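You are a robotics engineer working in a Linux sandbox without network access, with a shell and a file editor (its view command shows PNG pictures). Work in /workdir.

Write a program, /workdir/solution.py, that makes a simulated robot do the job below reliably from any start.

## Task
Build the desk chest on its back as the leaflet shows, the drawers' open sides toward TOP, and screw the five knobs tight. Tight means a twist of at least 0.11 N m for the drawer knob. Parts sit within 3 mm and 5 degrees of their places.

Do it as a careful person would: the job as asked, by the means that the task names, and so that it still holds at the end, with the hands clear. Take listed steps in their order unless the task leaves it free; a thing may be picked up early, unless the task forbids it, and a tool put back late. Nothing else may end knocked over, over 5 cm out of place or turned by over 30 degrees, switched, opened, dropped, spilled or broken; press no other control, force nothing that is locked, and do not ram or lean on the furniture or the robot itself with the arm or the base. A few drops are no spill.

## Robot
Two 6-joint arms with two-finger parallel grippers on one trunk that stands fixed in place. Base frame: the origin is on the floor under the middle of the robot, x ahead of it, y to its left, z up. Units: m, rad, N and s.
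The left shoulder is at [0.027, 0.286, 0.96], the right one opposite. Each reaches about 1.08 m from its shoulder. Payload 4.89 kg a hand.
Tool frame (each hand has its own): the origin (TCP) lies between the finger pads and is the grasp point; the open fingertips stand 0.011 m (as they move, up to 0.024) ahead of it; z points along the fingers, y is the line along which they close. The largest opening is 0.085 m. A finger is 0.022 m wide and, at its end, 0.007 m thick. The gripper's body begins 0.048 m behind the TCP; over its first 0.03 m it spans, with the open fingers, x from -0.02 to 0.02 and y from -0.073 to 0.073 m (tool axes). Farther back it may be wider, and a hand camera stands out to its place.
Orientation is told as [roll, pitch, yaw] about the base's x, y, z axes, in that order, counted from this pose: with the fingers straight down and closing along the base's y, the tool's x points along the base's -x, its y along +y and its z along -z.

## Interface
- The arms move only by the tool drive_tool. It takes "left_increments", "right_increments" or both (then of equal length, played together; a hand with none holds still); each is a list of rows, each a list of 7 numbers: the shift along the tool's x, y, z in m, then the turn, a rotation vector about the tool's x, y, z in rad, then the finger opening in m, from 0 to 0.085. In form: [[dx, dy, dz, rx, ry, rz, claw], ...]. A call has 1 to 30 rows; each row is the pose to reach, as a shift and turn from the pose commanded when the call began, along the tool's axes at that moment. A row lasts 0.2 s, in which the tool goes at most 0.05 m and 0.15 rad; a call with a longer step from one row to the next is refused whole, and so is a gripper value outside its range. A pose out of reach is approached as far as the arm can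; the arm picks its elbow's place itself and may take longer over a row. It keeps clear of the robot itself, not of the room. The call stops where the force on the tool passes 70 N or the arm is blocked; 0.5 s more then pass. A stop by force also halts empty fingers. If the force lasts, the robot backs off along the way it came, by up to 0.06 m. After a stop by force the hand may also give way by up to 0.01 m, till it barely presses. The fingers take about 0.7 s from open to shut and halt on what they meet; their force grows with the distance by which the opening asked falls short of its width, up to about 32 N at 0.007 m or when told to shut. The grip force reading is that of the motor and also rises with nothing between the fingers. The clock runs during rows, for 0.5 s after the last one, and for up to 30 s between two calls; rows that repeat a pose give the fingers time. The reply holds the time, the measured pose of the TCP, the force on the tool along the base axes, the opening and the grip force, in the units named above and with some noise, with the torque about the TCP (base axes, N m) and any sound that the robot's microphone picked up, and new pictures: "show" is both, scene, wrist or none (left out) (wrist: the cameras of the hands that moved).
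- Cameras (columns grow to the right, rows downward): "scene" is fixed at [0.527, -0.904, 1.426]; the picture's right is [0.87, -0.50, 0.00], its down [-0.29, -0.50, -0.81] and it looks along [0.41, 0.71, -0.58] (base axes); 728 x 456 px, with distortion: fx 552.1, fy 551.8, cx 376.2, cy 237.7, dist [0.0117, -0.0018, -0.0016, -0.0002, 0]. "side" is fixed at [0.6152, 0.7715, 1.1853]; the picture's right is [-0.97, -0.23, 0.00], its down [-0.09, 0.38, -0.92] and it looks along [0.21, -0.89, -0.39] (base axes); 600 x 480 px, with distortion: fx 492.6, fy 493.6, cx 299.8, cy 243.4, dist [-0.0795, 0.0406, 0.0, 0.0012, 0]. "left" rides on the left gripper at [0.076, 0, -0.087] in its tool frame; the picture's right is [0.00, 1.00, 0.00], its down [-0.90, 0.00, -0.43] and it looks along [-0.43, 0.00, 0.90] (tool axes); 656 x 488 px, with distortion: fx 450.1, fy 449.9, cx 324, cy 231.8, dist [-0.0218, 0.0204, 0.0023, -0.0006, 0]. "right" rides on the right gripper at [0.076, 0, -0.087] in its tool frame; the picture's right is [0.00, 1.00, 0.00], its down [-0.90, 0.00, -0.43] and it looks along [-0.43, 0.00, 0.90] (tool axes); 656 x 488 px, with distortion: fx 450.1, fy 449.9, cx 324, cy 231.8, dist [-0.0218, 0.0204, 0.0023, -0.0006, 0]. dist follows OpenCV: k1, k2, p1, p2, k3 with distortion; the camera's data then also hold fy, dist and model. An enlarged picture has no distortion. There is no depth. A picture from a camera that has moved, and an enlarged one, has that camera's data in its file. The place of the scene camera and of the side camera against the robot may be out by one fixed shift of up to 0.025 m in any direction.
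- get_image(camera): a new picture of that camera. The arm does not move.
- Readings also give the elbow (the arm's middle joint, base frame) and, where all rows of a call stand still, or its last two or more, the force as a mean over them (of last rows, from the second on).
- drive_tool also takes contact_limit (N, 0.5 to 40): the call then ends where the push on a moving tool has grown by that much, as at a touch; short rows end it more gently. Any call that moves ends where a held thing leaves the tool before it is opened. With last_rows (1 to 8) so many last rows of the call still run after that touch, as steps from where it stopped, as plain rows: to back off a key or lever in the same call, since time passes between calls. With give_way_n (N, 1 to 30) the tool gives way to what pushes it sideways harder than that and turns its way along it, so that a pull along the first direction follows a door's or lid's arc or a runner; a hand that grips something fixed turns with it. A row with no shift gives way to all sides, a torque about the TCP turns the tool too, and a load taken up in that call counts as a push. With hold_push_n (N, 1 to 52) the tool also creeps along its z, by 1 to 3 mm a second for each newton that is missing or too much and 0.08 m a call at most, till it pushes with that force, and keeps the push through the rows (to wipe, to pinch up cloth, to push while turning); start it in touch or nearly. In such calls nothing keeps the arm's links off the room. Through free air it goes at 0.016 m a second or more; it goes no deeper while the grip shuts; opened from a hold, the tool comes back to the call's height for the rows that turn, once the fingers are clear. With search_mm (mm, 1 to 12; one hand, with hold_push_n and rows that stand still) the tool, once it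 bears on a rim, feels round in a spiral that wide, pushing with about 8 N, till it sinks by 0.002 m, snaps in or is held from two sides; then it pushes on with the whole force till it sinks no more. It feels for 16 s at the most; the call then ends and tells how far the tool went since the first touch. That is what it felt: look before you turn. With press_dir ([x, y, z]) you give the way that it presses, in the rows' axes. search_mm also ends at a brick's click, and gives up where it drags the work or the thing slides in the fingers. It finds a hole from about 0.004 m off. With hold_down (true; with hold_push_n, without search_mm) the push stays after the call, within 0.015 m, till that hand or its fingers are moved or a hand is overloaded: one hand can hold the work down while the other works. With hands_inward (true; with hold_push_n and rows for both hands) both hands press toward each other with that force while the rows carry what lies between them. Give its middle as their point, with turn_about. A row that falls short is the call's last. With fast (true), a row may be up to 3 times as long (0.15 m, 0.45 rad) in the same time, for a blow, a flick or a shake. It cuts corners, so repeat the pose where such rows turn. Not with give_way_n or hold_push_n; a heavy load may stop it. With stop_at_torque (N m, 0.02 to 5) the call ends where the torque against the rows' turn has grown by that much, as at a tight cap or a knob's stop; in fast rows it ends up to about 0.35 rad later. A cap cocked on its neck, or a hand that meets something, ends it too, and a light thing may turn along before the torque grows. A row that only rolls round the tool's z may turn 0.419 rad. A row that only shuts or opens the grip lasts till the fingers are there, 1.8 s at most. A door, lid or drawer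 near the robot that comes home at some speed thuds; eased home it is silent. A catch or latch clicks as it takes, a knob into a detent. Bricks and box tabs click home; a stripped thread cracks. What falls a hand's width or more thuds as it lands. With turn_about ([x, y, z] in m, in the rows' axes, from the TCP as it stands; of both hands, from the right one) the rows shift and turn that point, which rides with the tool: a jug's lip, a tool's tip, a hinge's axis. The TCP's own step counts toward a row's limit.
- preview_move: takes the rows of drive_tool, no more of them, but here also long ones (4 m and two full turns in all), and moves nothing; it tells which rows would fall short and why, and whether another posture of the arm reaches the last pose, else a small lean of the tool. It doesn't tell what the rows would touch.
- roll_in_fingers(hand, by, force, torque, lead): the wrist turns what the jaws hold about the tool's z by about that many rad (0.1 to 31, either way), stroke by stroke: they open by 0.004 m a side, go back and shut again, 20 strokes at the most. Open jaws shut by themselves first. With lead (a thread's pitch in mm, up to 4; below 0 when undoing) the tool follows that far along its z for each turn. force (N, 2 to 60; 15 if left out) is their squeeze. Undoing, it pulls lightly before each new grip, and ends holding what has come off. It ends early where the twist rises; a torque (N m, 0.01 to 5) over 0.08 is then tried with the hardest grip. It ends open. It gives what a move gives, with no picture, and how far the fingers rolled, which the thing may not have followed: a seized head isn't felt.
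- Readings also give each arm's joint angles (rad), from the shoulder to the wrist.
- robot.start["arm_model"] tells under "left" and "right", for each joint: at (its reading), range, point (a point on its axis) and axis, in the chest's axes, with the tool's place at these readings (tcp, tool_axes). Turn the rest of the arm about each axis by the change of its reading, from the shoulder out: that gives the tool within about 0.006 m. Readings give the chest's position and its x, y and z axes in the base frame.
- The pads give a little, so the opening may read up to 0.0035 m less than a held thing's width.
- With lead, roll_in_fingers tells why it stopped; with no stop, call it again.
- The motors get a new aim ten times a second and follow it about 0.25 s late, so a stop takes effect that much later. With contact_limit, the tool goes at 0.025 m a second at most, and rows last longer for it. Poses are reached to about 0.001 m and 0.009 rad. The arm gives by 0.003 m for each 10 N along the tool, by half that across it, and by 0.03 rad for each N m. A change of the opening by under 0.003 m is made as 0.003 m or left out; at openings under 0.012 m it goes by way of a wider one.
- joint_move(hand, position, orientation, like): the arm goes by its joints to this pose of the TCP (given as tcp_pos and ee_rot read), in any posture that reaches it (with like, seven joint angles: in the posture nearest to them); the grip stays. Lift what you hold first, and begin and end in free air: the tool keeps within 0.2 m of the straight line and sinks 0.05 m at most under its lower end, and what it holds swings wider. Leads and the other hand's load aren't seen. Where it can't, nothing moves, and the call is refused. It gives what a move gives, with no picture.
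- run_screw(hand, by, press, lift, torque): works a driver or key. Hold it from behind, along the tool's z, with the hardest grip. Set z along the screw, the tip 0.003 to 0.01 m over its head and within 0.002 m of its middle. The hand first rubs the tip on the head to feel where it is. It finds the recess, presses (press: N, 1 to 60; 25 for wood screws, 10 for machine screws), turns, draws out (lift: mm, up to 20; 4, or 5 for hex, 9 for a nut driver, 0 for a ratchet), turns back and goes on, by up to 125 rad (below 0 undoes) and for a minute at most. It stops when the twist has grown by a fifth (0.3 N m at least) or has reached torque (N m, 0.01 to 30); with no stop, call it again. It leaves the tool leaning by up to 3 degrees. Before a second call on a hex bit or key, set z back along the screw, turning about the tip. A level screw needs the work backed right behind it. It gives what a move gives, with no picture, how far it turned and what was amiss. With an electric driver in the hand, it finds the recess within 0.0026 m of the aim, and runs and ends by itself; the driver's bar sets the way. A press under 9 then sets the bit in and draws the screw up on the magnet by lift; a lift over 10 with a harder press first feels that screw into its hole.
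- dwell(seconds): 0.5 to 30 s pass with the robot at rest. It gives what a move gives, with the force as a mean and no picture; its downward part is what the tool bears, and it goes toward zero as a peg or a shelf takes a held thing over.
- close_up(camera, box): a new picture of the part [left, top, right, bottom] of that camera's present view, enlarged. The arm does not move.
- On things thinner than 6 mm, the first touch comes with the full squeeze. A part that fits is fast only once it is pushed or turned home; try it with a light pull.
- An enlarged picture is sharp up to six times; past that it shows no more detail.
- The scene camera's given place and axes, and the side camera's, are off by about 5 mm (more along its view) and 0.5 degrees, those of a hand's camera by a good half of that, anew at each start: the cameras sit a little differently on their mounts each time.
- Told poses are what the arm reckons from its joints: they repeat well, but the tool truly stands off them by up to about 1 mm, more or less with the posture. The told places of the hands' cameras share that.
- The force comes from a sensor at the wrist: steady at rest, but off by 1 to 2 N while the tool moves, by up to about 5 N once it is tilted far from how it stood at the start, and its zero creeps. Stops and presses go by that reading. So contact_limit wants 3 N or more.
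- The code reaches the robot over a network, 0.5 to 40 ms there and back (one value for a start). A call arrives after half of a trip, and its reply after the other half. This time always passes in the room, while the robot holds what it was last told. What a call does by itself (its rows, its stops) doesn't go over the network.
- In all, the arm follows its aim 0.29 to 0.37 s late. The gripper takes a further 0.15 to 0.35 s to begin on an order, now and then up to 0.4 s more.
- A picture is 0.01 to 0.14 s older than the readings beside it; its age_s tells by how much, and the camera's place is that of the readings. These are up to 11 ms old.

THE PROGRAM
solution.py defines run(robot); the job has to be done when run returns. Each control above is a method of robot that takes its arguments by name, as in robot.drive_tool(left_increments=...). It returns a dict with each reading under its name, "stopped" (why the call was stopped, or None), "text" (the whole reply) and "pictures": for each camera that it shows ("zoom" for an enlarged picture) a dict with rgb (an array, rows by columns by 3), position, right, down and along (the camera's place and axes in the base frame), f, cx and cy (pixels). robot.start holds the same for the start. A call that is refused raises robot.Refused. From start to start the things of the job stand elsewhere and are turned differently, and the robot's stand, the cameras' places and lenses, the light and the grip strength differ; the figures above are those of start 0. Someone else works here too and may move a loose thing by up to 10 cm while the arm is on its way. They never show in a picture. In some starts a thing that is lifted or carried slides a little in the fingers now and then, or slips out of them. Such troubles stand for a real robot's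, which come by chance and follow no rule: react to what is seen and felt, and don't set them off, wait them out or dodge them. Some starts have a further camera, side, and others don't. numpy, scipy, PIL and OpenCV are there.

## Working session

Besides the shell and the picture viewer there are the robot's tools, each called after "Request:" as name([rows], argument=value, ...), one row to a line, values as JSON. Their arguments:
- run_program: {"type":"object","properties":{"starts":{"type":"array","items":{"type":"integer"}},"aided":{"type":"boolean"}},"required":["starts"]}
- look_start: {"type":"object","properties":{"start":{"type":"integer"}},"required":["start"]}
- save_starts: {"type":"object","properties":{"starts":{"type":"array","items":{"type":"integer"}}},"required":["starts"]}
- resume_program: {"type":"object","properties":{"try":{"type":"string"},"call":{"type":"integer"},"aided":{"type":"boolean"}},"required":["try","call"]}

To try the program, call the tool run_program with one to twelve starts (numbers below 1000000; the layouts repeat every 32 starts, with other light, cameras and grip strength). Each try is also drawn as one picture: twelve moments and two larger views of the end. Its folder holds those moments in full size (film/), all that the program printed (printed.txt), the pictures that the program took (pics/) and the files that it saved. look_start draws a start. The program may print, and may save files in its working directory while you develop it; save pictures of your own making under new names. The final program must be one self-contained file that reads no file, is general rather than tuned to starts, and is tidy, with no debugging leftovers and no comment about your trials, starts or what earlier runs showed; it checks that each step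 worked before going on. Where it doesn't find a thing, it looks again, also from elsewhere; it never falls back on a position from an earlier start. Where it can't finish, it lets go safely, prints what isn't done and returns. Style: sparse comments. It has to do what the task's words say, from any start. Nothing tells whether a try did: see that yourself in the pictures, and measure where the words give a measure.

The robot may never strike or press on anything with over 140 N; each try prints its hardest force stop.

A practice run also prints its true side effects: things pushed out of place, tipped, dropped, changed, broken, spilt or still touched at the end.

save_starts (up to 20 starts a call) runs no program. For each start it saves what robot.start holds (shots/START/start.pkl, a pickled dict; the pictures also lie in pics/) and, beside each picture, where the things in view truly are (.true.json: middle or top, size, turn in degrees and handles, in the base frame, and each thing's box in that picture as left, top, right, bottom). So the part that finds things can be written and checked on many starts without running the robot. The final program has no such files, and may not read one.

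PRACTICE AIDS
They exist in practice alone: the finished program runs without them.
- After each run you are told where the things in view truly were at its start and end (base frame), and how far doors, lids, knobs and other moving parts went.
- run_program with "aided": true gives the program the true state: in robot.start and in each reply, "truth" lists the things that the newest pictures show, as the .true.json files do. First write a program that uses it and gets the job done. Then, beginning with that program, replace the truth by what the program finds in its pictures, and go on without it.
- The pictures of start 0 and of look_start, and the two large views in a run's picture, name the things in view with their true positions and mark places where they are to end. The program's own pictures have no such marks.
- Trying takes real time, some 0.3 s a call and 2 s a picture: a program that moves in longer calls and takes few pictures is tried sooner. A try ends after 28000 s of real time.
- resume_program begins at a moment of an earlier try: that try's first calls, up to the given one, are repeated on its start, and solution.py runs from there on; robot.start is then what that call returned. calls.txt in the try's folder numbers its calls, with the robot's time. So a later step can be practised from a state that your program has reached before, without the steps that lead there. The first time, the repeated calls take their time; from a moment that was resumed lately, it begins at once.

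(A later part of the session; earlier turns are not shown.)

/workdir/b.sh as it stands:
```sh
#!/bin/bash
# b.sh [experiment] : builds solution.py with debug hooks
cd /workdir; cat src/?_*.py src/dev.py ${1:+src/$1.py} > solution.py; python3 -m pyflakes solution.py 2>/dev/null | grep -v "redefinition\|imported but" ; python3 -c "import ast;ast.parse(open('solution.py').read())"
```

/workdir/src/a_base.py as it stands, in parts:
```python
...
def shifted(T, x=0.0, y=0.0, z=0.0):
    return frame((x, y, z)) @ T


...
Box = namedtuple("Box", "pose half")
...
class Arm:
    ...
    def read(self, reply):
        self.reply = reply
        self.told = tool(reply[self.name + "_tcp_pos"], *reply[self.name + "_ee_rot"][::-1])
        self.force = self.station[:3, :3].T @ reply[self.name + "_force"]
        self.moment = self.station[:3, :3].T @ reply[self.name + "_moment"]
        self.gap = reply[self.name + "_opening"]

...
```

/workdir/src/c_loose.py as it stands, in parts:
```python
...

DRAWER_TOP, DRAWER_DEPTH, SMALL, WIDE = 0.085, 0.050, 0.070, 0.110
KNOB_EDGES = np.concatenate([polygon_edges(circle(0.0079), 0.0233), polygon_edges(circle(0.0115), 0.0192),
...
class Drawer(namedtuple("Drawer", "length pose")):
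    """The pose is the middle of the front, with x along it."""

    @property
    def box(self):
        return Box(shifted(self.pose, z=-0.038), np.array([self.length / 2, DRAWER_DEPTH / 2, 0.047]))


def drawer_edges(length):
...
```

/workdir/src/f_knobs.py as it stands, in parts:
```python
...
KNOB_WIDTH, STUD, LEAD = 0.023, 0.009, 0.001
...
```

```bash
cd /workdir && cat src/f_knobs.py src/g_job.py src/dev.py src/x3.py tmp/t6.py tl.py
```

```text
# ---------------------------------------------------------------- the knobs

KNOB_WIDTH, STUD, LEAD = 0.023, 0.009, 0.001
TIGHT = 0.2  # N m, well over the 0.11 asked for, as the wrist's reading is noisy


def knob_hold(yaw, pitch):
    return tool((0, 0, 0.015), yaw, pitch) @ frame((0, 0, 0.006 - fingertip(KNOB_WIDTH)))


class Knobs:
    def __init__(self, bench):
        self.bench = bench

    def sweep(self, arm, seat, pitch, boxes):
        """The widest range of yaws through which the hand can turn a knob that sits there."""
        yaws = arm.heading(seat[:3, 3]) + np.arange(-2.7, 2.71, 0.15)
        free = [arm.reaches(*(shifted(seat @ knob_hold(yaw, pitch), z=z) for z in (0, 0.03)), spare=0.01)
                and arm.room(seat @ knob_hold(yaw, pitch), 0.033, boxes) > 0.002 for yaw in yaws]
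        runs = [list(run) for ok, run in itertools.groupby(range(len(yaws)), free.__getitem__) if ok]
        run = max(runs, key=len, default=[0])
        return yaws[run[0]], yaws[run[-1]]

    def plan(self, knob, cell):
        boxes, best = self.bench.boxes(knob), None
        seat = upright(cell.pose[:3, 3])
        for arm, pitch in itertools.product(self.bench.arms, np.arange(0, -0.81, -0.1)):
            low, high = self.sweep(arm, seat, pitch, boxes)
            if high - low < 1.2:
                continue
            ahead = arm.heading(knob[:3, 3])
            for yaw in ahead + np.arange(-2.4, 2.41, 0.2):
                cost = strain(arm, upright(knob[:3, 3]) @ knob_hold(yaw, pitch), 0.04, boxes)
                if cost is not None:
                    cost += pitch ** 2 + 1.5 / (high - low) + 0.02 * abs(yaw - ahead)
                    if not best or cost < best[0]:
                        best = cost, arm, pitch, yaw, (low, high)
        return best

    def take(self, arm, knob, yaw, pitch):
        T = upright(knob[:3, 3]) @ knob_hold(yaw, pitch)
        arm.travel(shifted(T, z=0.045), claw=0.044, hold=2)
        pose, share = fit_outline([arm.look()], KNOB_EDGES, upright(knob[:3, 3]), (0.006, 0.006, 0, 0, 0, 0))
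        self.bench.note('knob take', share, pose, knob)
        if share < 0.5:
            raise Trouble("the knob is no longer where it was")
        pose = pose @ upright((0, 0, 0), yaw)
        taken = inv(pose) @ close_on(arm, pose @ knob_hold(0, pitch), 0.044, KNOB_WIDTH)
        arm.move(shifted(arm.goal, z=0.02), step=0.005)
        return aligned(taken, knob_hold(0, pitch))

    def set_on(self, arm, stud, held):
        """Lowers the knob until it has sunk over the stud's end; gives the knob's pose."""
        for x, y in NUDGES:
            top = shifted(stud, x, y, STUD)
            arm.settle(shifted(top, z=0.004) @ held)
            for depth in (0.002, 0.005):
                arm.move(shifted(top, z=-depth) @ held, step=0.0015, hold=3)
            knob = arm.pose @ inv(held)
            self.bench.note('set', x, y, (knob[:3, 3] - top[:3, 3]) * 1000)
            if knob[2, 3] < top[2, 3] - 0.0015:
                return upright(knob[:3, 3])
            arm.move(shifted(top, z=0.005) @ held)
        raise Trouble("a knob does not find its stud")

    def twist(self, arm, axis, readings):
        """The mean torque on the tool about the upright through a point."""
        total = 0
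        for _ in range(readings):
            arm.rest(3)
            total += arm.moment[2] + np.cross(arm.pose[:3, 3] - axis, arm.force)[2]
        return total / readings

    def screw(self, arm, knob, held, pitch, sweep, floor):
        """Turns the knob down stroke by stroke until it is tight. Gives the turn and the last torque."""
        low, high = sweep
        yaw, hold, turn = tool_angles(arm.pose)[0], held, 0.0
        yaw = high + wrap(yaw - high)

        def arc(start, end, swing, sink=0.0):
            count = max(1, math.ceil(abs(end - start) / swing))
            return [upright((*knob[:2, 3], max(floor, knob[2, 3] - (turn + share * sink) * LEAD / 2 / PI) - 0.001 * bool(sink)),
                            start + share * (end - start)) @ hold for share in np.linspace(0, 1, count + 1)[1:]]

        while turn < 55:
            stopped = arm.drive(arc(yaw, low, 0.14 if turn < 28 else 0.08, yaw - low), stop_at_torque=0.2)
            reached = yaw - abs(yaw - low) / 2 + wrap(tool_angles(arm.pose)[0] - yaw + abs(yaw - low) / 2)
            turn += yaw - reached
            gripped = self.twist(arm, knob[:3, 3], 3 if stopped else 1)
            arm.grip(0.033)
            torque = gripped - self.twist(arm, knob[:3, 3], 3 if stopped else 1)
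            self.bench.note('stroke', round(turn, 1), stopped, round(torque, 3))
            if stopped and torque > TIGHT:
                return turn, torque
            yaw, hold = high, knob_hold(0, pitch)
            arm.drive(arc(reached, high, 0.14))
            arm.grip(0)
            if abs(arm.gap - KNOB_WIDTH) > 0.003:
                raise Trouble("a knob has come off its stud")
        raise Trouble("a knob does not get tight")

    def fit(self, cell):
        bench = self.bench
        plans = [(plan, knob) for knob in bench.knobs if (plan := self.plan(knob, cell))]
        if not plans:
            raise Trouble("no knob is in reach")
        (_, arm, pitch, yaw, sweep), knob = min(plans, key=lambda pair: pair[0][0])
        bench.note('knob plan', arm.name, pitch, yaw, sweep)
        bench.clear_for(arm)
        arm.claw = OPEN
        front, share = bench.seated_drawer(arm, cell)
        held = self.take(arm, knob, yaw, pitch)
        bench.knobs = [other for other in bench.knobs if other is not knob]
        stud = upright(front[:3, 3], sweep[1])
        arm.travel(shifted(stud @ held, z=STUD + 0.015))
        bench.held_knob(arm, held)
        placed = self.set_on(arm, stud, held)
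        result = self.screw(arm, placed, held, pitch, sweep, front[2, 3])
        arm.move(shifted(arm.goal, z=0.03))
        bench.screwed.append(upright(front[:3, 3]))
        bench.knob_done(arm, cell, result)


# ---------------------------------------------------------------- the job

class Bench:
    """The two arms, and what is known to stand on the bench."""

    def __init__(self, robot):
        self.arms = self.left, self.right = Arm(robot, "left"), Arm(robot, "right")
        self.parts = {part: racked(part) for part in PARTS}
        self.drawers, self.knobs, self.views = [], [], []
        self.filled, self.screwed = [], []
        self.parked = None

    def clear_for(self, arm):
        other = self.left if arm is self.right else self.right
        if other is not self.parked:
            other.park()
        self.parked = other

    def nearer(self, point):
        arm = min(self.arms, key=lambda arm: norm(point - arm.base) + 0.1 * (arm is self.parked))
        self.clear_for(arm)
        return arm

    def is_filled(self, cell):
        return any(cell is other for other in self.filled)

    def boxes(self, but=None):
        return ([part_box(part, T) for part, T in self.parts.items() if part is not but]
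                + [drawer.box for drawer in self.drawers + self.filled if drawer is not but]
                + [knob_box(knob) for knob in self.knobs + self.screwed if knob is not but])

    def views_of(self, drawer):
        return [view for view in self.views if stud_shows([view], drawer.pose) > 0.04]

    def survey(self):
        self.clear_for(self.right)
        self.right.claw = OPEN
        spots = ((-0.08, -0.05, 0.3, 1.3), (0.08, -0.15, 0.5, 1.25), (-0.02, -0.42, 0, 1.3), (0.12, -0.42, -0.3, 1.1),
                 (0.0, -0.25, -0.7, 1.15))
        self.views = [self.right.look_at((x, y, 0), 0.5, heading, dip) for x, y, heading, dip in spots]
        area = (0.03, -0.22), (0.3, 0.42)
        self.drawers = [drawer for drawer in find_drawers(self.views, *area) if not on_station(drawer.pose)]
        self.knobs = [knob for knob in find_knobs(self.views, *area) if not on_station(knob)]

    def seated_drawer(self, arm, cell):
        middle = cell.pose[:3, 3]
        views = [arm.look_at(middle, 0.24, arm.heading(middle) + swing, 1.0) for swing in (-0.6, 0.6)]
        edges = polygon_edges(rectangle(cell.length + 0.0005, DRAWER_DEPTH + 0.0005), 0)
        front, share = fit_outline(views, edges, cell.pose, (0.002, 0.002, 0.004, 0, 0, 0))
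        self.note('front', share, (front[:3, 3] - middle) * 1000)
        return front, share


def on_station(T):
    x, y = T[:2, 3]
    return -0.09 < x < 0.1 and abs(y) < 0.14 or y > 0.185


# ---- development only
import pickle, os
np.set_printoptions(suppress=True, linewidth=200, precision=4)
_LOG = open('log.txt', 'w')
def L(*a):
    print(*a, file=_LOG); _LOG.flush()
_n = [0]
_View_init = View.__init__
TAG = ['v']
TRUTH = [None]
class Spy:
    def __init__(s, robot): s._r = robot; s.start = robot.start; s.Refused = robot.Refused; s.n = 0
    def __getattr__(s, k):
        f = getattr(s._r, k)
        def g(**kw):
            r = f(**kw); s.n += 1; CALLS[0] = s.n
            if r.get('truth') and r.get('pictures'):
                T = r['truth']; TRUTH[0] = T if isinstance(T, list) else T['things']
            return r
        return g
CALLS = [0]
def _init(self, picture, arm):
    _View_init(self, picture, arm)
    if getattr(arm, 'robot', None) is not None:
        _n[0] += 1
        name = '%03d_%s_%s' % (_n[0], TAG[0], arm.name[0]); self.name = name
        d = {k: v for k, v in picture.items() if k != 'rgb'}
        cv2.imwrite(name + '.png', picture['rgb'][:, :, ::-1])
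        pickle.dump(dict(picture=d, station=arm.station, mount=arm.mount, truth=TRUTH[0], tool=arm.pose, gap=arm.gap), open(name + '.pkl', 'wb'))
View.__init__ = _init
_drive = Arm.drive
def _drv(self, poses, claw=None, **o):
    try:
        return _drive(self, poses, claw, **o)
    finally:
        e = np.r_[self.pose[:3, 3] - poses[-1][:3, 3], turn_of(self.pose @ inv(poses[-1]))] * 1000
        extra = [l for l in self.reply['text'].split('\n') if not l.startswith(('left_', 'right_', 'chest', 'time', 'left joints', 'right joints'))]
        L(' ', CALLS[0], self.name[0], 't%.0f' % self.reply['time'], len(poses), np.round(self.pose[:3, 3], 4), np.round(tool_angles(self.pose), 2), 'e', np.round(e, 1), 'F', np.round(self.force, 1), 'M', np.round(self.moment, 2), 'g', self.gap, 'm%.3f' % self.posture(self.pose)[0], self.reply['stopped'] or '', ' | '.join(extra)[:200] if 'force on the tool changed' not in self.reply['text'] else '')
Arm.drive = _drv

def nearest(arm, c, name=''):
    c = carry(arm.station, c); T = [t for t in TRUTH[0] or [] if name in t['name']]
    if not T: return ''
    t = min(T, key=lambda t: norm(np.array(t['centre']) - c))
    return '%s yaw %s tilt %s' % (((np.array(t['centre']) - c) * 1000).round(1), t['yaw'], t['tilt'])
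def over(self, part, arm, hold):
    TAG[0] = 'over'; arm.look()
    L('OVER', part.name, arm.name, 'hold', hold[:3, 3], tool_angles(hold).round(2), 'truth-belief', nearest(arm, carry(arm.pose @ inv(hold), (0, 0, -part.kind.height / 2))))
def done(self, part, arm, off, left):
    TAG[0] = 'in'; c = seated(part)[:3, 3]
    arm.look_at(c, 0.27, arm.heading(c) * (1 if part.kind is not BOARD else 0.3), 0.9)
    L('DONE', part.name, arm.name, np.array(off) * 1000, 'left %.1f' % (left * 1000), nearest(arm, c - (0, 0, part.kind.height / 2)))
def short(x):
    if isinstance(x, np.ndarray) and x.shape == (4, 4): return 'T%s%s' % (x[:3, 3].round(4), (tool_angles(x) if x[2, 2] < 0.5 and x[2, 2] != 1 else turn_of(x)).round(2))
    if isinstance(x, tuple): return '(' + ' '.join(map(short, x)) + ')'
    if isinstance(x, Arm): return x.name
    if isinstance(x, float): return '%.3f' % x
    return str(x)
def note(self, *a): L('NOTE', *map(short, a))
def held_note(self, arm, drawer, held):
    TAG[0] = 'held'; v = arm.look(); P = arm.pose @ inv(held)
    L('HELD drawer', short(held), 'truth-belief', nearest(arm, carry(P, (0, 0, -0.038)), 'drawer'), 'belief yaw %.1f' % np.degrees(turn_of(P)[2]))
    pickle.dump(P, open(v.name + '.P', 'wb')); TAG[0] = 'dr'
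def held_knob(self, arm, held):
    TAG[0] = 'heldk'; v = arm.look(); P = arm.pose @ inv(held)
    L('HELD knob', short(held), 'truth-belief', nearest(arm, carry(P, (0, 0, 0.0115)), 'knob'))
    pickle.dump(P, open(v.name + '.P', 'wb')); TAG[0] = 'kn'
def drawer_done(self, arm, cell, off, left):
    self.seated_drawer(arm, cell)
    L('DONE drawer', arm.name, np.array(off) * 1000, 'left %.1f' % (left * 1000), nearest(arm, cell.pose[:3, 3] - (0, 0, 0.038), 'drawer'))
def knob_done(self, arm, cell, result): L('DONE knob', arm.name, result)
for f in (over, done, note, held_note, held_knob, drawer_done, knob_done): setattr(Bench, f.__name__, f)
def state(b, name):
    L('STATE', name, 'call', CALLS[0])
    pickle.dump([(a.station, a.mount, a.aim, a.claw) for a in b.arms], open('state_%s.pkl' % name, 'wb'))
RESUME = None
def run(robot):
    robot = Spy(robot)
    b = Bench(robot)
    if RESUME:
        for a, st in zip(b.arms, RESUME[1]): a.station, a.mount, a.aim, a.claw = [np.array(v) for v in st[:3]] + [st[3]]
        b.parts = {part: seated(part) for part in PARTS}
        if RESUME[0] == 'drawers': b.filled = list(CELLS)
    else:
        for arm in b.arms:
            TAG[0] = 'cal'; b.clear_for(arm); locate_station(arm)
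        TAG[0] = 'sur'; b.survey()
        L('FOUND', len(b.drawers), len(b.knobs))
        for part in PARTS:
            L('PART', part.name)
            Carcass(b).fit(part)
        state(b, 'carcass')
    if not b.filled:
        TAG[0] = 'sur'; b.survey(); TAG[0] = 'dr'
        L('FOUND', len(b.drawers), len(b.knobs))
        for k in range(14):
            if len(b.filled) == 5: break
            L('PART drawer')
            Drawers(b).fit_next()
        state(b, 'drawers')
    TAG[0] = 'sur'; b.survey(); TAG[0] = 'kn'
    L('FOUND', len(b.drawers), len(b.knobs))
    for cell in CELLS:
        L('PART knob')
        Knobs(b).fit(cell)
    for a in b.arms: a.park()
from tl import *
from an import truth
import time
exec(open('src/x3.py').read().split('def short')[1].split('def note')[0].join(['def short','']))
for s in range(16):
    TT=truth(s); fl=[t for t in TT if t['name']=='chest floor'][0]['centre']; O=np.array([fl[0]-0.011,fl[1]-0.32,0.74])
    b=Bench(FakeRobot(0)); b.parts={p:seated(p) for p in PARTS}
    for a in b.arms: a.station=frame(O)
    b.drawers=[Drawer(t['size'][0],upright((*(t['centre']-O)[:2],DRAWER_TOP),np.radians(t['yaw']))) for t in TT if t['name'] in('small drawer','wide drawer')]
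    D=Drawers(b); out=[]; t0=time.time()
    f=lambda arm,h:'%s%s%+.1f'%(arm.name[0],{0.006:'S',0.05:'d',0.07:'l'}[h.width],tool_angles(h.pose)[1])
    for k in range(12):
        if not b.drawers: break
        for d in sorted(b.drawers,key=lambda d:norm(d.pose[:2,3]-b.right.base[:2])):
            ways=D.ways_in(d.length); boxes=b.boxes(d); w=D.best_way_in(d,ways,boxes)
            if w and w[0]<2.5: out.append('%s(%.1f)'%(f(w[1],w[2]),w[0])); b.filled.append(w[3]); b.drawers=[o for o in b.drawers if o is not d]; break
            dt=D.best_detour(d,ways,boxes)
            if dt: out.append('['+f(dt[0],dt[1])+']'); b.drawers=[dt[2] if o is d else o for o in b.drawers]; break
            out.append('NONE')
    kn=[t for t in TT if 'knob' in t['name']][0]; K=upright((*(kn['centre']-O)[:2],0)); b.knobs=[K]
    ko=[Knobs(b).plan(K,c) for c in CELLS]
    print(s,' '.join(out),'| knobs',' '.join('%s%.1f/%.1f'%(p[1].name[0],p[2],p[4][1]-p[4][0]) if p else 'NONE' for p in ko),round(time.time()-t0))
import sys, glob, pickle, types
src=''.join(open('/workdir/src/'+f).read() for f in sorted(__import__('os').listdir('/workdir/src')) if f[1]=='_' and f.endswith('.py'))
exec(src)
np.set_printoptions(suppress=True, linewidth=200, precision=4)
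def loadv(f,station=None,mount=None):
    d=pickle.load(open(f[:-4]+'.pkl','rb')); p=dict(d['picture']); p['rgb']=cv2.imread(f[:-4]+'.png')[:,:,::-1].copy()
    a=types.SimpleNamespace(station=d['station'] if station is None else station,mount=d['mount'] if mount is None else mount,gap=d.get('gap',0.085),pose=d.get('tool',np.eye(4)))
    v=View(p,a); v.d=d; v.name=f; T=d['truth']; v.truth=T if isinstance(T,list) or T is None else T['things']; return v
class FakeRobot:
    def __init__(s,n=0): s.start=pickle.load(open(f'/workdir/shots/{n}/start.pkl','rb'))

def draw(v,edges,T,k=3,pad=15):
    px=v.project(carry(T,edges[:,:2])); lo=np.maximum(px.reshape(-1,2).min(0)-pad,0).astype(int); hi=np.minimum(px.reshape(-1,2).max(0)+pad,v.rgb.shape[1::-1]).astype(int)
    if (hi-lo).min()<4: return np.zeros((10,10,3),np.uint8)
    im=cv2.resize(v.rgb[lo[1]:hi[1],lo[0]:hi[0],::-1].astype(np.uint8),None,fx=k,fy=k,interpolation=cv2.INTER_CUBIC)
    ends, faces = carry(T, edges[:, :2]), edges[:, 2:] @ T[:3, :3].T; sight=v.pose[:3,3]-ends.mean(1)
    ok=(np.einsum("nkj,nj->nk", faces, sight).max(1)>0.05*norm(sight,axis=1))&v.sees(ends).all(1)
    for p in px[ok].mean(1): cv2.circle(im,tuple((((p-lo+0.5)*k-0.5)*16).astype(int)),20,(255,255,0),-1,cv2.LINE_AA,4)
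    return im
def sheet(ims,cols,size,out='tmp/a.png'):
    cells=[]
    for im in ims:
        s=min(size[0]/im.shape[1],size[1]/im.shape[0]); r=cv2.resize(im,None,fx=s,fy=s,interpolation=cv2.INTER_AREA); c=np.zeros((size[1],size[0],3),np.uint8); c[:r.shape[0],:r.shape[1]]=r[:size[1],:size[0]]; cells.append(c)
    while len(cells)%cols: cells.append(cells[0]*0)
    cv2.imwrite(out,np.vstack([np.hstack(cells[i:i+cols]) for i in range(0,len(cells),cols)]))
```

```bash
cd /workdir && python3 - <<'E'
import re
p='src/c_loose.py'; s=open(p).read()
s=s.replace('''    @property
    def box(self):
        return Box(shifted(self.pose, z=-0.038), np.array([self.length / 2, DRAWER_DEPTH / 2, 0.047]))
''','''    @property
    def boxes(self):
        return [Box(shifted(self.pose, z=-DRAWER_TOP / 2), np.array([self.length, DRAWER_DEPTH, DRAWER_TOP]) / 2),
                Box(self.pose, np.array([0.003, 0.003, STUD]))]
''').replace("DRAWER_TOP, DRAWER_DEPTH, SMALL, WIDE = 0.085, 0.050, 0.070, 0.110","DRAWER_TOP, DRAWER_DEPTH, SMALL, WIDE, STUD = 0.085, 0.050, 0.070, 0.110, 0.009")
open(p,'w').write(s)
p='src/f_knobs.py'; s=open(p).read()
s=s.replace("KNOB_WIDTH, STUD, LEAD = 0.023, 0.009, 0.001","KNOB_WIDTH, LEAD = 0.023, 0.001")
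open(p,'w').write(s)
p='src/g_job.py'; s=open(p).read()
s=s.replace("+ [drawer.box for drawer in self.drawers + self.filled if drawer is not but]","+ [box for drawer in self.drawers + self.filled if drawer is not but for box in drawer.boxes]")
open(p,'w').write(s)
E
grep -n "\.box\b" src/*.py; time python3 tmp/t6.py 2>&1 | tail -20
```

```text
0 rd-0.3(0.4) rd+0.1(0.4) rd+0.4(0.9) [rS+0.6] rd+0.7(0.9) [rl+0.7] rd+0.1(0.3) | knobs r-0.4/2.1 r-0.1/2.5 r0.0/5.4 r0.0/5.4 r0.0/5.4 1
1 rd+0.1(0.3) rd+0.1(0.3) rd+0.1(0.3) rd-0.1(0.7) rd-0.5(0.6) | knobs r-0.1/2.7 r0.0/5.4 r0.0/5.4 r0.0/5.4 r0.0/5.4 1
2 rd+0.2(0.3) rd+0.4(0.6) [rd-0.5] rd+0.2(0.3) rd-0.5(1.0) [rl+0.6] rd-0.1(0.3) | knobs l-0.3/2.7 r0.0/5.4 r0.0/5.4 r0.0/5.4 r0.0/5.4 2
3 ld-0.2(0.3) rd+0.1(0.3) rd+0.4(0.5) rd+0.0(0.4) rd+0.7(1.1) | knobs r-0.3/2.4 r0.0/5.4 r0.0/5.4 r0.0/5.4 r0.0/5.4 1
4 rd+0.3(0.4) rd+0.1(0.3) rd+0.2(1.3) rd+0.0(0.3) [rd+0.9] rd+0.7(0.9) | knobs r-0.4/2.1 r-0.2/2.7 r0.0/5.4 r-0.1/5.4 r-0.1/5.4 1
5 rd+0.4(0.5) rd+0.2(0.4) rd+0.1(0.3) [rS+0.6] rd-0.5(1.0) [rS+0.9] rd+0.8(1.1) | knobs r-0.5/1.8 r-0.3/2.4 r-0.3/2.4 r0.0/5.4 r0.0/5.4 1
6 ld-0.4(0.5) rd+0.3(0.4) rd+0.1(0.3) rd-0.1(0.4) rd+0.3(0.4) | knobs r-0.4/2.1 r0.0/5.4 r-0.2/2.7 r0.0/5.4 r0.0/5.4 1
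7 rd-0.2(0.3) rd+0.1(0.3) rd+0.4(0.6) [rd-0.5] rd+0.2(0.3) rl-0.5(1.0) | knobs l-0.3/2.7 r0.0/5.4 r0.0/5.4 r0.0/5.4 r0.0/5.4 1
8 rd+0.1(0.3) rd+0.0(0.3) rd-0.4(0.5) rd-0.6(0.7) [rS+0.8] rd+0.1(0.3) | knobs r-0.2/2.8 r-0.1/5.4 r-0.1/5.4 r-0.1/5.4 r-0.1/5.4 1
9 rd+0.4(0.5) rd+0.2(0.4) rd+0.1(0.3) rd+0.4(0.9) [rS+0.8] ld-0.6(0.7) | knobs l-0.6/3.3 r-0.3/2.7 r-0.3/2.1 r0.0/5.4 r0.0/5.4 1
10 rd+0.2(0.3) rd+0.1(0.7) rd-0.1(0.4) [rd+0.9] rd+0.4(0.5) rd+0.5(0.6) | knobs l-0.3/2.7 r0.0/5.4 r0.0/5.4 r0.0/5.4 r0.0/5.4 1
11 rd+0.1(0.3) rd+0.3(0.4) rd+0.1(0.3) rd+0.1(0.3) rd-0.5(0.6) | knobs r-0.1/2.7 r0.0/5.4 r0.0/5.4 r0.0/5.4 r0.0/5.4 1
12 rd+0.2(0.3) rd+0.1(0.3) rd+0.0(0.3) rd-0.5(0.7) [rS+0.4] rd-0.2(0.3) | knobs l-0.3/2.7 r0.0/5.4 r0.0/5.4 r0.0/5.4 r0.0/5.4 1
13 rd+0.2(0.3) rd-0.1(0.3) rd+0.0(0.3) [rS+0.4] rd+0.4(0.5) [rd+0.4] rd+0.2(0.3) | knobs l-0.3/2.7 r0.0/5.4 r0.0/5.4 r0.0/5.4 r0.0/5.4 1
14 rd+0.1(0.3) rd+0.2(0.9) rd+0.3(0.5) [rS+0.4] rd+0.3(0.4) rd+0.6(0.7) | knobs r-0.1/2.7 r0.0/5.4 r0.0/5.4 r0.0/5.4 r0.0/5.4 1
15 ld+0.0(0.3) rd+0.1(0.3) rd+0.3(0.7) rd+0.4(0.5) [rS+0.6] rd-0.6(0.7) | knobs r-0.4/2.1 r0.0/5.4 r-0.2/2.7 r-0.1/5.4 r-0.1/5.4 1
real	0m17.026s
user	0m17.176s
sys	0m0.037s
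```

```bash
cd /workdir && ./b.sh x3 && echo ok
```

```text
ok
```

Request:
run_program(starts=[0], aided=true)

```text
start 0: the program crashed; ended at 2943 s after 2108 calls; force stops 0; side effects: wc knob4 is still touched; picture: runs/020_start0/film.png
truly, at the start (base frame, m): chest side middle [0.79, 0.32, 0.789], turned 90.0 degrees; chest side middle [0.789, 0.265, 0.789], turned -90.0 degrees; chest top middle [0.96, 0.22, 0.787], turned -90.0 degrees; chest shelf middle [1.01, 0.22, 0.787], turned -90.0 degrees; chest floor middle [0.91, 0.22, 0.787], turned -90.0 degrees; drawer divider middle [0.835, 0.21, 0.786], turned -90.0 degrees; drawer divider middle [0.835, 0.158, 0.786], turned -90.0 degrees; drawer divider middle [0.835, 0.106, 0.786], turned -90.0 degrees; chest foot middle [0.74, 0.195, 0.787], turned -90.0 degrees; chest foot middle [0.74, 0.125, 0.787], turned -90.0 degrees; small drawer middle [1.075, -0.25, 0.787], turned -55.0 degrees; small drawer middle [0.794, -0.46, 0.787], turned 157.0 degrees; small drawer middle [0.903, -0.335, 0.787], turned -67.0 degrees; wide drawer middle [1.073, -0.386, 0.787], turned -89.0 degrees; wide drawer middle [0.961, -0.44, 0.787], turned -156.0 degrees; drawer knob middle [0.785, -0.311, 0.751], turned 155.0 degrees
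truly, at the end (base frame, m): chest side middle [0.898, 0.023, 0.79], turned 91.0 degrees; chest side middle [0.901, -0.224, 0.79], turned -89.0 degrees; chest top middle [0.832, -0.101, 0.792], turned -89.0 degrees; chest shelf middle [0.895, -0.1, 0.792], turned -89.0 degrees; chest floor middle [0.959, -0.1, 0.792], turned -89.0 degrees; drawer divider middle [0.927, -0.1, 0.792], turned -90.0 degrees; drawer divider middle [0.863, -0.06, 0.792], turned -89.0 degrees; drawer divider middle [0.864, -0.141, 0.792], turned -89.0 degrees; chest foot middle [0.985, 0.024, 0.792], turned -89.0 degrees; chest foot middle [0.988, -0.223, 0.792], turned -89.0 degrees; small drawer middle [0.864, -0.182, 0.797], turned -89.0 degrees; small drawer middle [0.862, -0.02, 0.797], turned -89.0 degrees; small drawer middle [0.863, -0.101, 0.797], turned -89.0 degrees; wide drawer middle [0.926, -0.039, 0.797], turned -89.0 degrees; wide drawer middle [0.927, -0.161, 0.797], turned -89.0 degrees; drawer knob middle [0.785, -0.311, 0.751], turned 155.0 degrees
Traceback (most recent call last):
  File "solution.py", line 1274, in run
    Knobs(b).fit(cell)
    ~~~~~~~~~~~~^^^^^^
  File "solution.py", line 1106, in fit
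    result = self.screw(arm, placed, held, pitch, sweep, front[2, 3])
  File "solution.py", line 1088, in screw
    raise Trouble("a knob does not get tight")
<run_path>.Trouble: a knob does not get tight
```

```bash
cd /workdir && ls runs/020_start0 | grep -v png | grep -v pkl; grep -n "^NOTE\|^HELD\|^DONE\|^STATE\|^FOUND\|^PART\|^OVER" runs/020_start0/log.txt | cut -c1-220 | sed -n '31,140p'
```

```text
052_held_r.P
059_held_r.P
065_held_r.P
071_held_r.P
076_held_r.P
082_held_r.P
087_held_r.P
098_heldk_r.P
calls.txt
film
log.txt
pics
printed.txt
solution.py
244:DONE left foot left [0. 0.] left -0.2 [-0.1  0.7 -0.3] yaw -90.0 tilt 0
245:STATE carcass call 256
252:FOUND 5 5
253:PART drawer
256:NOTE way (0.070 T[-0.107  -0.3597  0.085 ][0.   0.   2.74]) (0.403 right (0.090 T[-0.0014  0.      0.0059][ 3.14 -0.3   0.  ] 0.050 0.074) (0.070 T[-0.037  0.081  0.095][ 0.    0.   -1.57]))
258:NOTE take 0.639 T[-0.1069 -0.3594  0.085 ][0.   0.   2.73] T[-0.107  -0.3597  0.085 ][0.   0.   2.74]
264:HELD drawer T[-0.0017  0.      0.0059][ 3.14 -0.3   0.  ] truth-belief [-0.3  0.5 -1.1] yaw -90.0 tilt 0 belief yaw -90.1
275:NOTE front 0.683 [ 0.5 -2.   0.5]
276:DONE drawer right [0. 0.] left 0.2 [ 0.1 -0.1  0.3] yaw -90.0 tilt 0
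277:PART drawer
281:NOTE way (0.070 T[ 0.0019 -0.2357  0.085 ][ 0.    0.   -1.17]) (0.386 right (0.010 T[-0.0009  0.      0.0045][0.  0.1 0. ] 0.050 0.074) (0.070 T[-0.037  0.     0.095][ 0.    0.   -1.57]))
283:NOTE take 0.944 T[ 0.0026 -0.2342  0.085 ][ 0.    0.   -1.17] T[ 0.0019 -0.2357  0.085 ][ 0.    0.   -1.17]
289:HELD drawer T[-0.0008  0.      0.0041][0.  0.1 0. ] truth-belief [ 0.   1.8 -0.3] yaw -90.0 tilt 0 belief yaw -89.9
299:NOTE front 0.900 [-0.75 -1.25  1.5 ]
300:DONE drawer right [0. 0.] left -0.2 [-0.1  0.9  0.1] yaw -90.0 tilt 0
301:PART drawer
304:NOTE way (0.110 T[ 0.0594 -0.3399  0.085 ][-0.   -0.   -2.72]) (0.889 right (0.160 T[-0.001   0.      0.0062][0.  0.4 0. ] 0.050 0.074) (0.110 T[ 0.026 -0.061  0.095][ 0.    0.   -1.57]))
306:NOTE take 1.000 T[ 0.0608 -0.3395  0.085 ][-0.   -0.   -2.72] T[ 0.0594 -0.3399  0.085 ][-0.   -0.   -2.72]
312:HELD drawer T[-0.0013  0.      0.0057][0.  0.4 0. ] truth-belief [ 0.3  0.3 -0.3] yaw -90.0 tilt 0 belief yaw -89.9
323:NOTE front 0.925 [-0.5  -0.75  1.  ]
324:DONE drawer right [0. 0.] left 0.3 [-1.3  0.8 -0. ] yaw -90.0 tilt 0
325:PART drawer
328:NOTE way (0.110 T[ 0.1717 -0.2872  0.085 ][ 0.    0.   -1.55]) None
329:NOTE detour (right (2.360 T[ 0.0011 -0.0063  0.027 ][-1.4  0.6  0. ] 0.006 0.024) (0.110 T[ 0.02  -0.3    0.085][-0.   -0.   -2.36]))
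331:NOTE take 1.000 T[ 0.1732 -0.2864  0.085 ][ 0.    0.   -1.56] T[ 0.1717 -0.2872  0.085 ][ 0.    0.   -1.55]
341:HELD drawer T[ 0.0012 -0.0065  0.0264][-1.4  0.6  0. ] truth-belief [-0.9  1.4 -1. ] yaw -135.0 tilt 0 belief yaw -135.3
346:PART drawer
350:NOTE way (0.110 T[ 0.0188 -0.3002  0.085 ][-0.   -0.   -2.35]) (0.919 right (0.490 T[0.0029 0.     0.006 ][0.  0.7 0. ] 0.050 0.074) (0.110 T[0.026 0.061 0.095][ 0.    0.   -1.57]))
352:NOTE take 1.000 T[ 0.0196 -0.2998  0.085 ][-0.   -0.   -2.35] T[ 0.0188 -0.3002  0.085 ][-0.   -0.   -2.35]
358:HELD drawer T[0.0024 0.     0.0064][0.  0.7 0. ] truth-belief [-0.1  1.4 -0.3] yaw -90.0 tilt 0 belief yaw -90.3
369:NOTE front 0.975 [ 0.25 -0.25  0.5 ]
370:DONE drawer right [0. 0.] left -0.5 [-1.   1.8  0.2] yaw -90.0 tilt 0
371:PART drawer
374:NOTE way (0.070 T[ 0.1745 -0.1513  0.085 ][ 0.    0.   -0.96]) None
375:NOTE detour (right (0.690 T[ 0.     -0.001   0.0027][-1.57  0.7   0.  ] 0.070 0.085) (0.070 T[ 0.02  -0.3    0.085][0.   0.   3.14]))
377:NOTE take 1.000 T[ 0.1753 -0.1502  0.085 ][ 0.    0.   -0.95] T[ 0.1745 -0.1513  0.085 ][ 0.    0.   -0.96]
383:HELD drawer T[ 0.     -0.0012  0.0025][-1.57  0.7  -0.  ] truth-belief [ 0.3  0.7 -0.2] yaw 180.0 tilt 0 belief yaw 179.9
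388:PART drawer
392:NOTE way (0.070 T[ 0.0194 -0.3006  0.085 ][-0.   -0.   -3.13]) (0.316 right (0.010 T[-0.0009  0.      0.0045][ 3.14 -0.1   0.  ] 0.050 0.074) (0.070 T[-0.037 -0.081  0.095][ 0.    0.   -1.57]))
394:NOTE take 0.778 T[ 0.0195 -0.3001  0.085 ][-0.   -0.   -3.13] T[ 0.0194 -0.3006  0.085 ][-0.   -0.   -3.13]
400:HELD drawer T[-0.0005  0.      0.0046][ 3.14 -0.1   0.  ] truth-belief [-0.3  1.2 -1. ] yaw -90.0 tilt 0 belief yaw -90.2
410:NOTE front 0.900 [-0.75 -0.75  1.  ]
411:DONE drawer right [0. 0.] left -0.2 [-0.3  0.9 -0.1] yaw -90.0 tilt 0
412:STATE drawers call 431
418:FOUND 0 5
419:PART knob
420:NOTE knob plan right -0.400 0.327 (-0.639 1.461)
423:NOTE front 0.938 [0. 0. 0.]
425:NOTE knob take 0.896 T[-0.199 -0.099  0.   ][0. 0. 0.] T[-0.1995 -0.099   0.    ][0. 0. 0.]
431:HELD knob T[-0.0064  0.      0.0311][ 0.  -0.4  0. ] truth-belief [-140.7 -271.  -119.3] yaw 155.0 tilt 0
435:NOTE set 0.000 0.000 [-0.0488  0.5478 -2.2953]
440:NOTE stroke 2.100 False 0.027
447:NOTE stroke 4.200 False -0.003
454:NOTE stroke 6.300 False 0.036
461:NOTE stroke 8.400 False 0.005
468:NOTE stroke 10.500 False 0.036
475:NOTE stroke 12.600 False 0.012
482:NOTE stroke 14.700 False 0.025
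489:NOTE stroke 16.800 False 0.022
496:NOTE stroke 18.900 False 0.002
503:NOTE stroke 21.000 False 0.011
510:NOTE stroke 23.100 False -0.018
517:NOTE stroke 25.200 False -0.015
524:NOTE stroke 27.300 False 0.029
531:NOTE stroke 29.400 False 0.022
538:NOTE stroke 31.500 False -0.008
545:NOTE stroke 33.600 False 0.008
552:NOTE stroke 35.700 False 0.011
563:NOTE stroke 37.800 True -0.012
574:NOTE stroke 37.900 True -0.175
585:NOTE stroke 38.000 True -0.191
596:NOTE stroke 38.100 True -0.176
607:NOTE stroke 38.200 True -0.181
618:NOTE stroke 38.300 True -0.169
629:NOTE stroke 38.400 True -0.188
640:NOTE stroke 38.500 True -0.198
651:NOTE stroke 38.600 True -0.179
662:NOTE stroke 38.800 True -0.162
673:NOTE stroke 38.900 True -0.179
684:NOTE stroke 38.900 True -0.185
695:NOTE stroke 39.100 True -0.154
706:NOTE stroke 39.200 True -0.173
717:NOTE stroke 39.200 True -0.177
728:NOTE stroke 39.400 True -0.174
739:NOTE stroke 39.500 True -0.172
750:NOTE stroke 39.600 True -0.154
761:NOTE stroke 39.700 True -0.177
772:NOTE stroke 39.800 True -0.177
783:NOTE stroke 39.900 True -0.183
794:NOTE stroke 40.000 True -0.163
805:NOTE stroke 40.100 True -0.169
816:NOTE stroke 40.200 True -0.175
827:NOTE stroke 40.300 True -0.171
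838:NOTE stroke 40.400 True -0.175
849:NOTE stroke 40.500 True -0.188
860:NOTE stroke 40.600 True -0.189
871:NOTE stroke 40.700 True -0.169
882:NOTE stroke 40.800 True -0.072
893:NOTE stroke 41.000 True -0.118
904:NOTE stroke 41.100 True -0.167
915:NOTE stroke 41.200 True -0.183
926:NOTE stroke 41.300 True -0.184
937:NOTE stroke 41.400 True -0.169
948:NOTE stroke 41.500 True -0.180
959:NOTE stroke 41.700 True -0.124
970:NOTE stroke 41.800 True -0.186
981:NOTE stroke 41.900 True -0.194
992:NOTE stroke 42.000 True -0.183
1003:NOTE stroke 42.100 True -0.185
1014:NOTE stroke 42.200 True -0.181
```

View /workdir/runs/020_start0/film.png

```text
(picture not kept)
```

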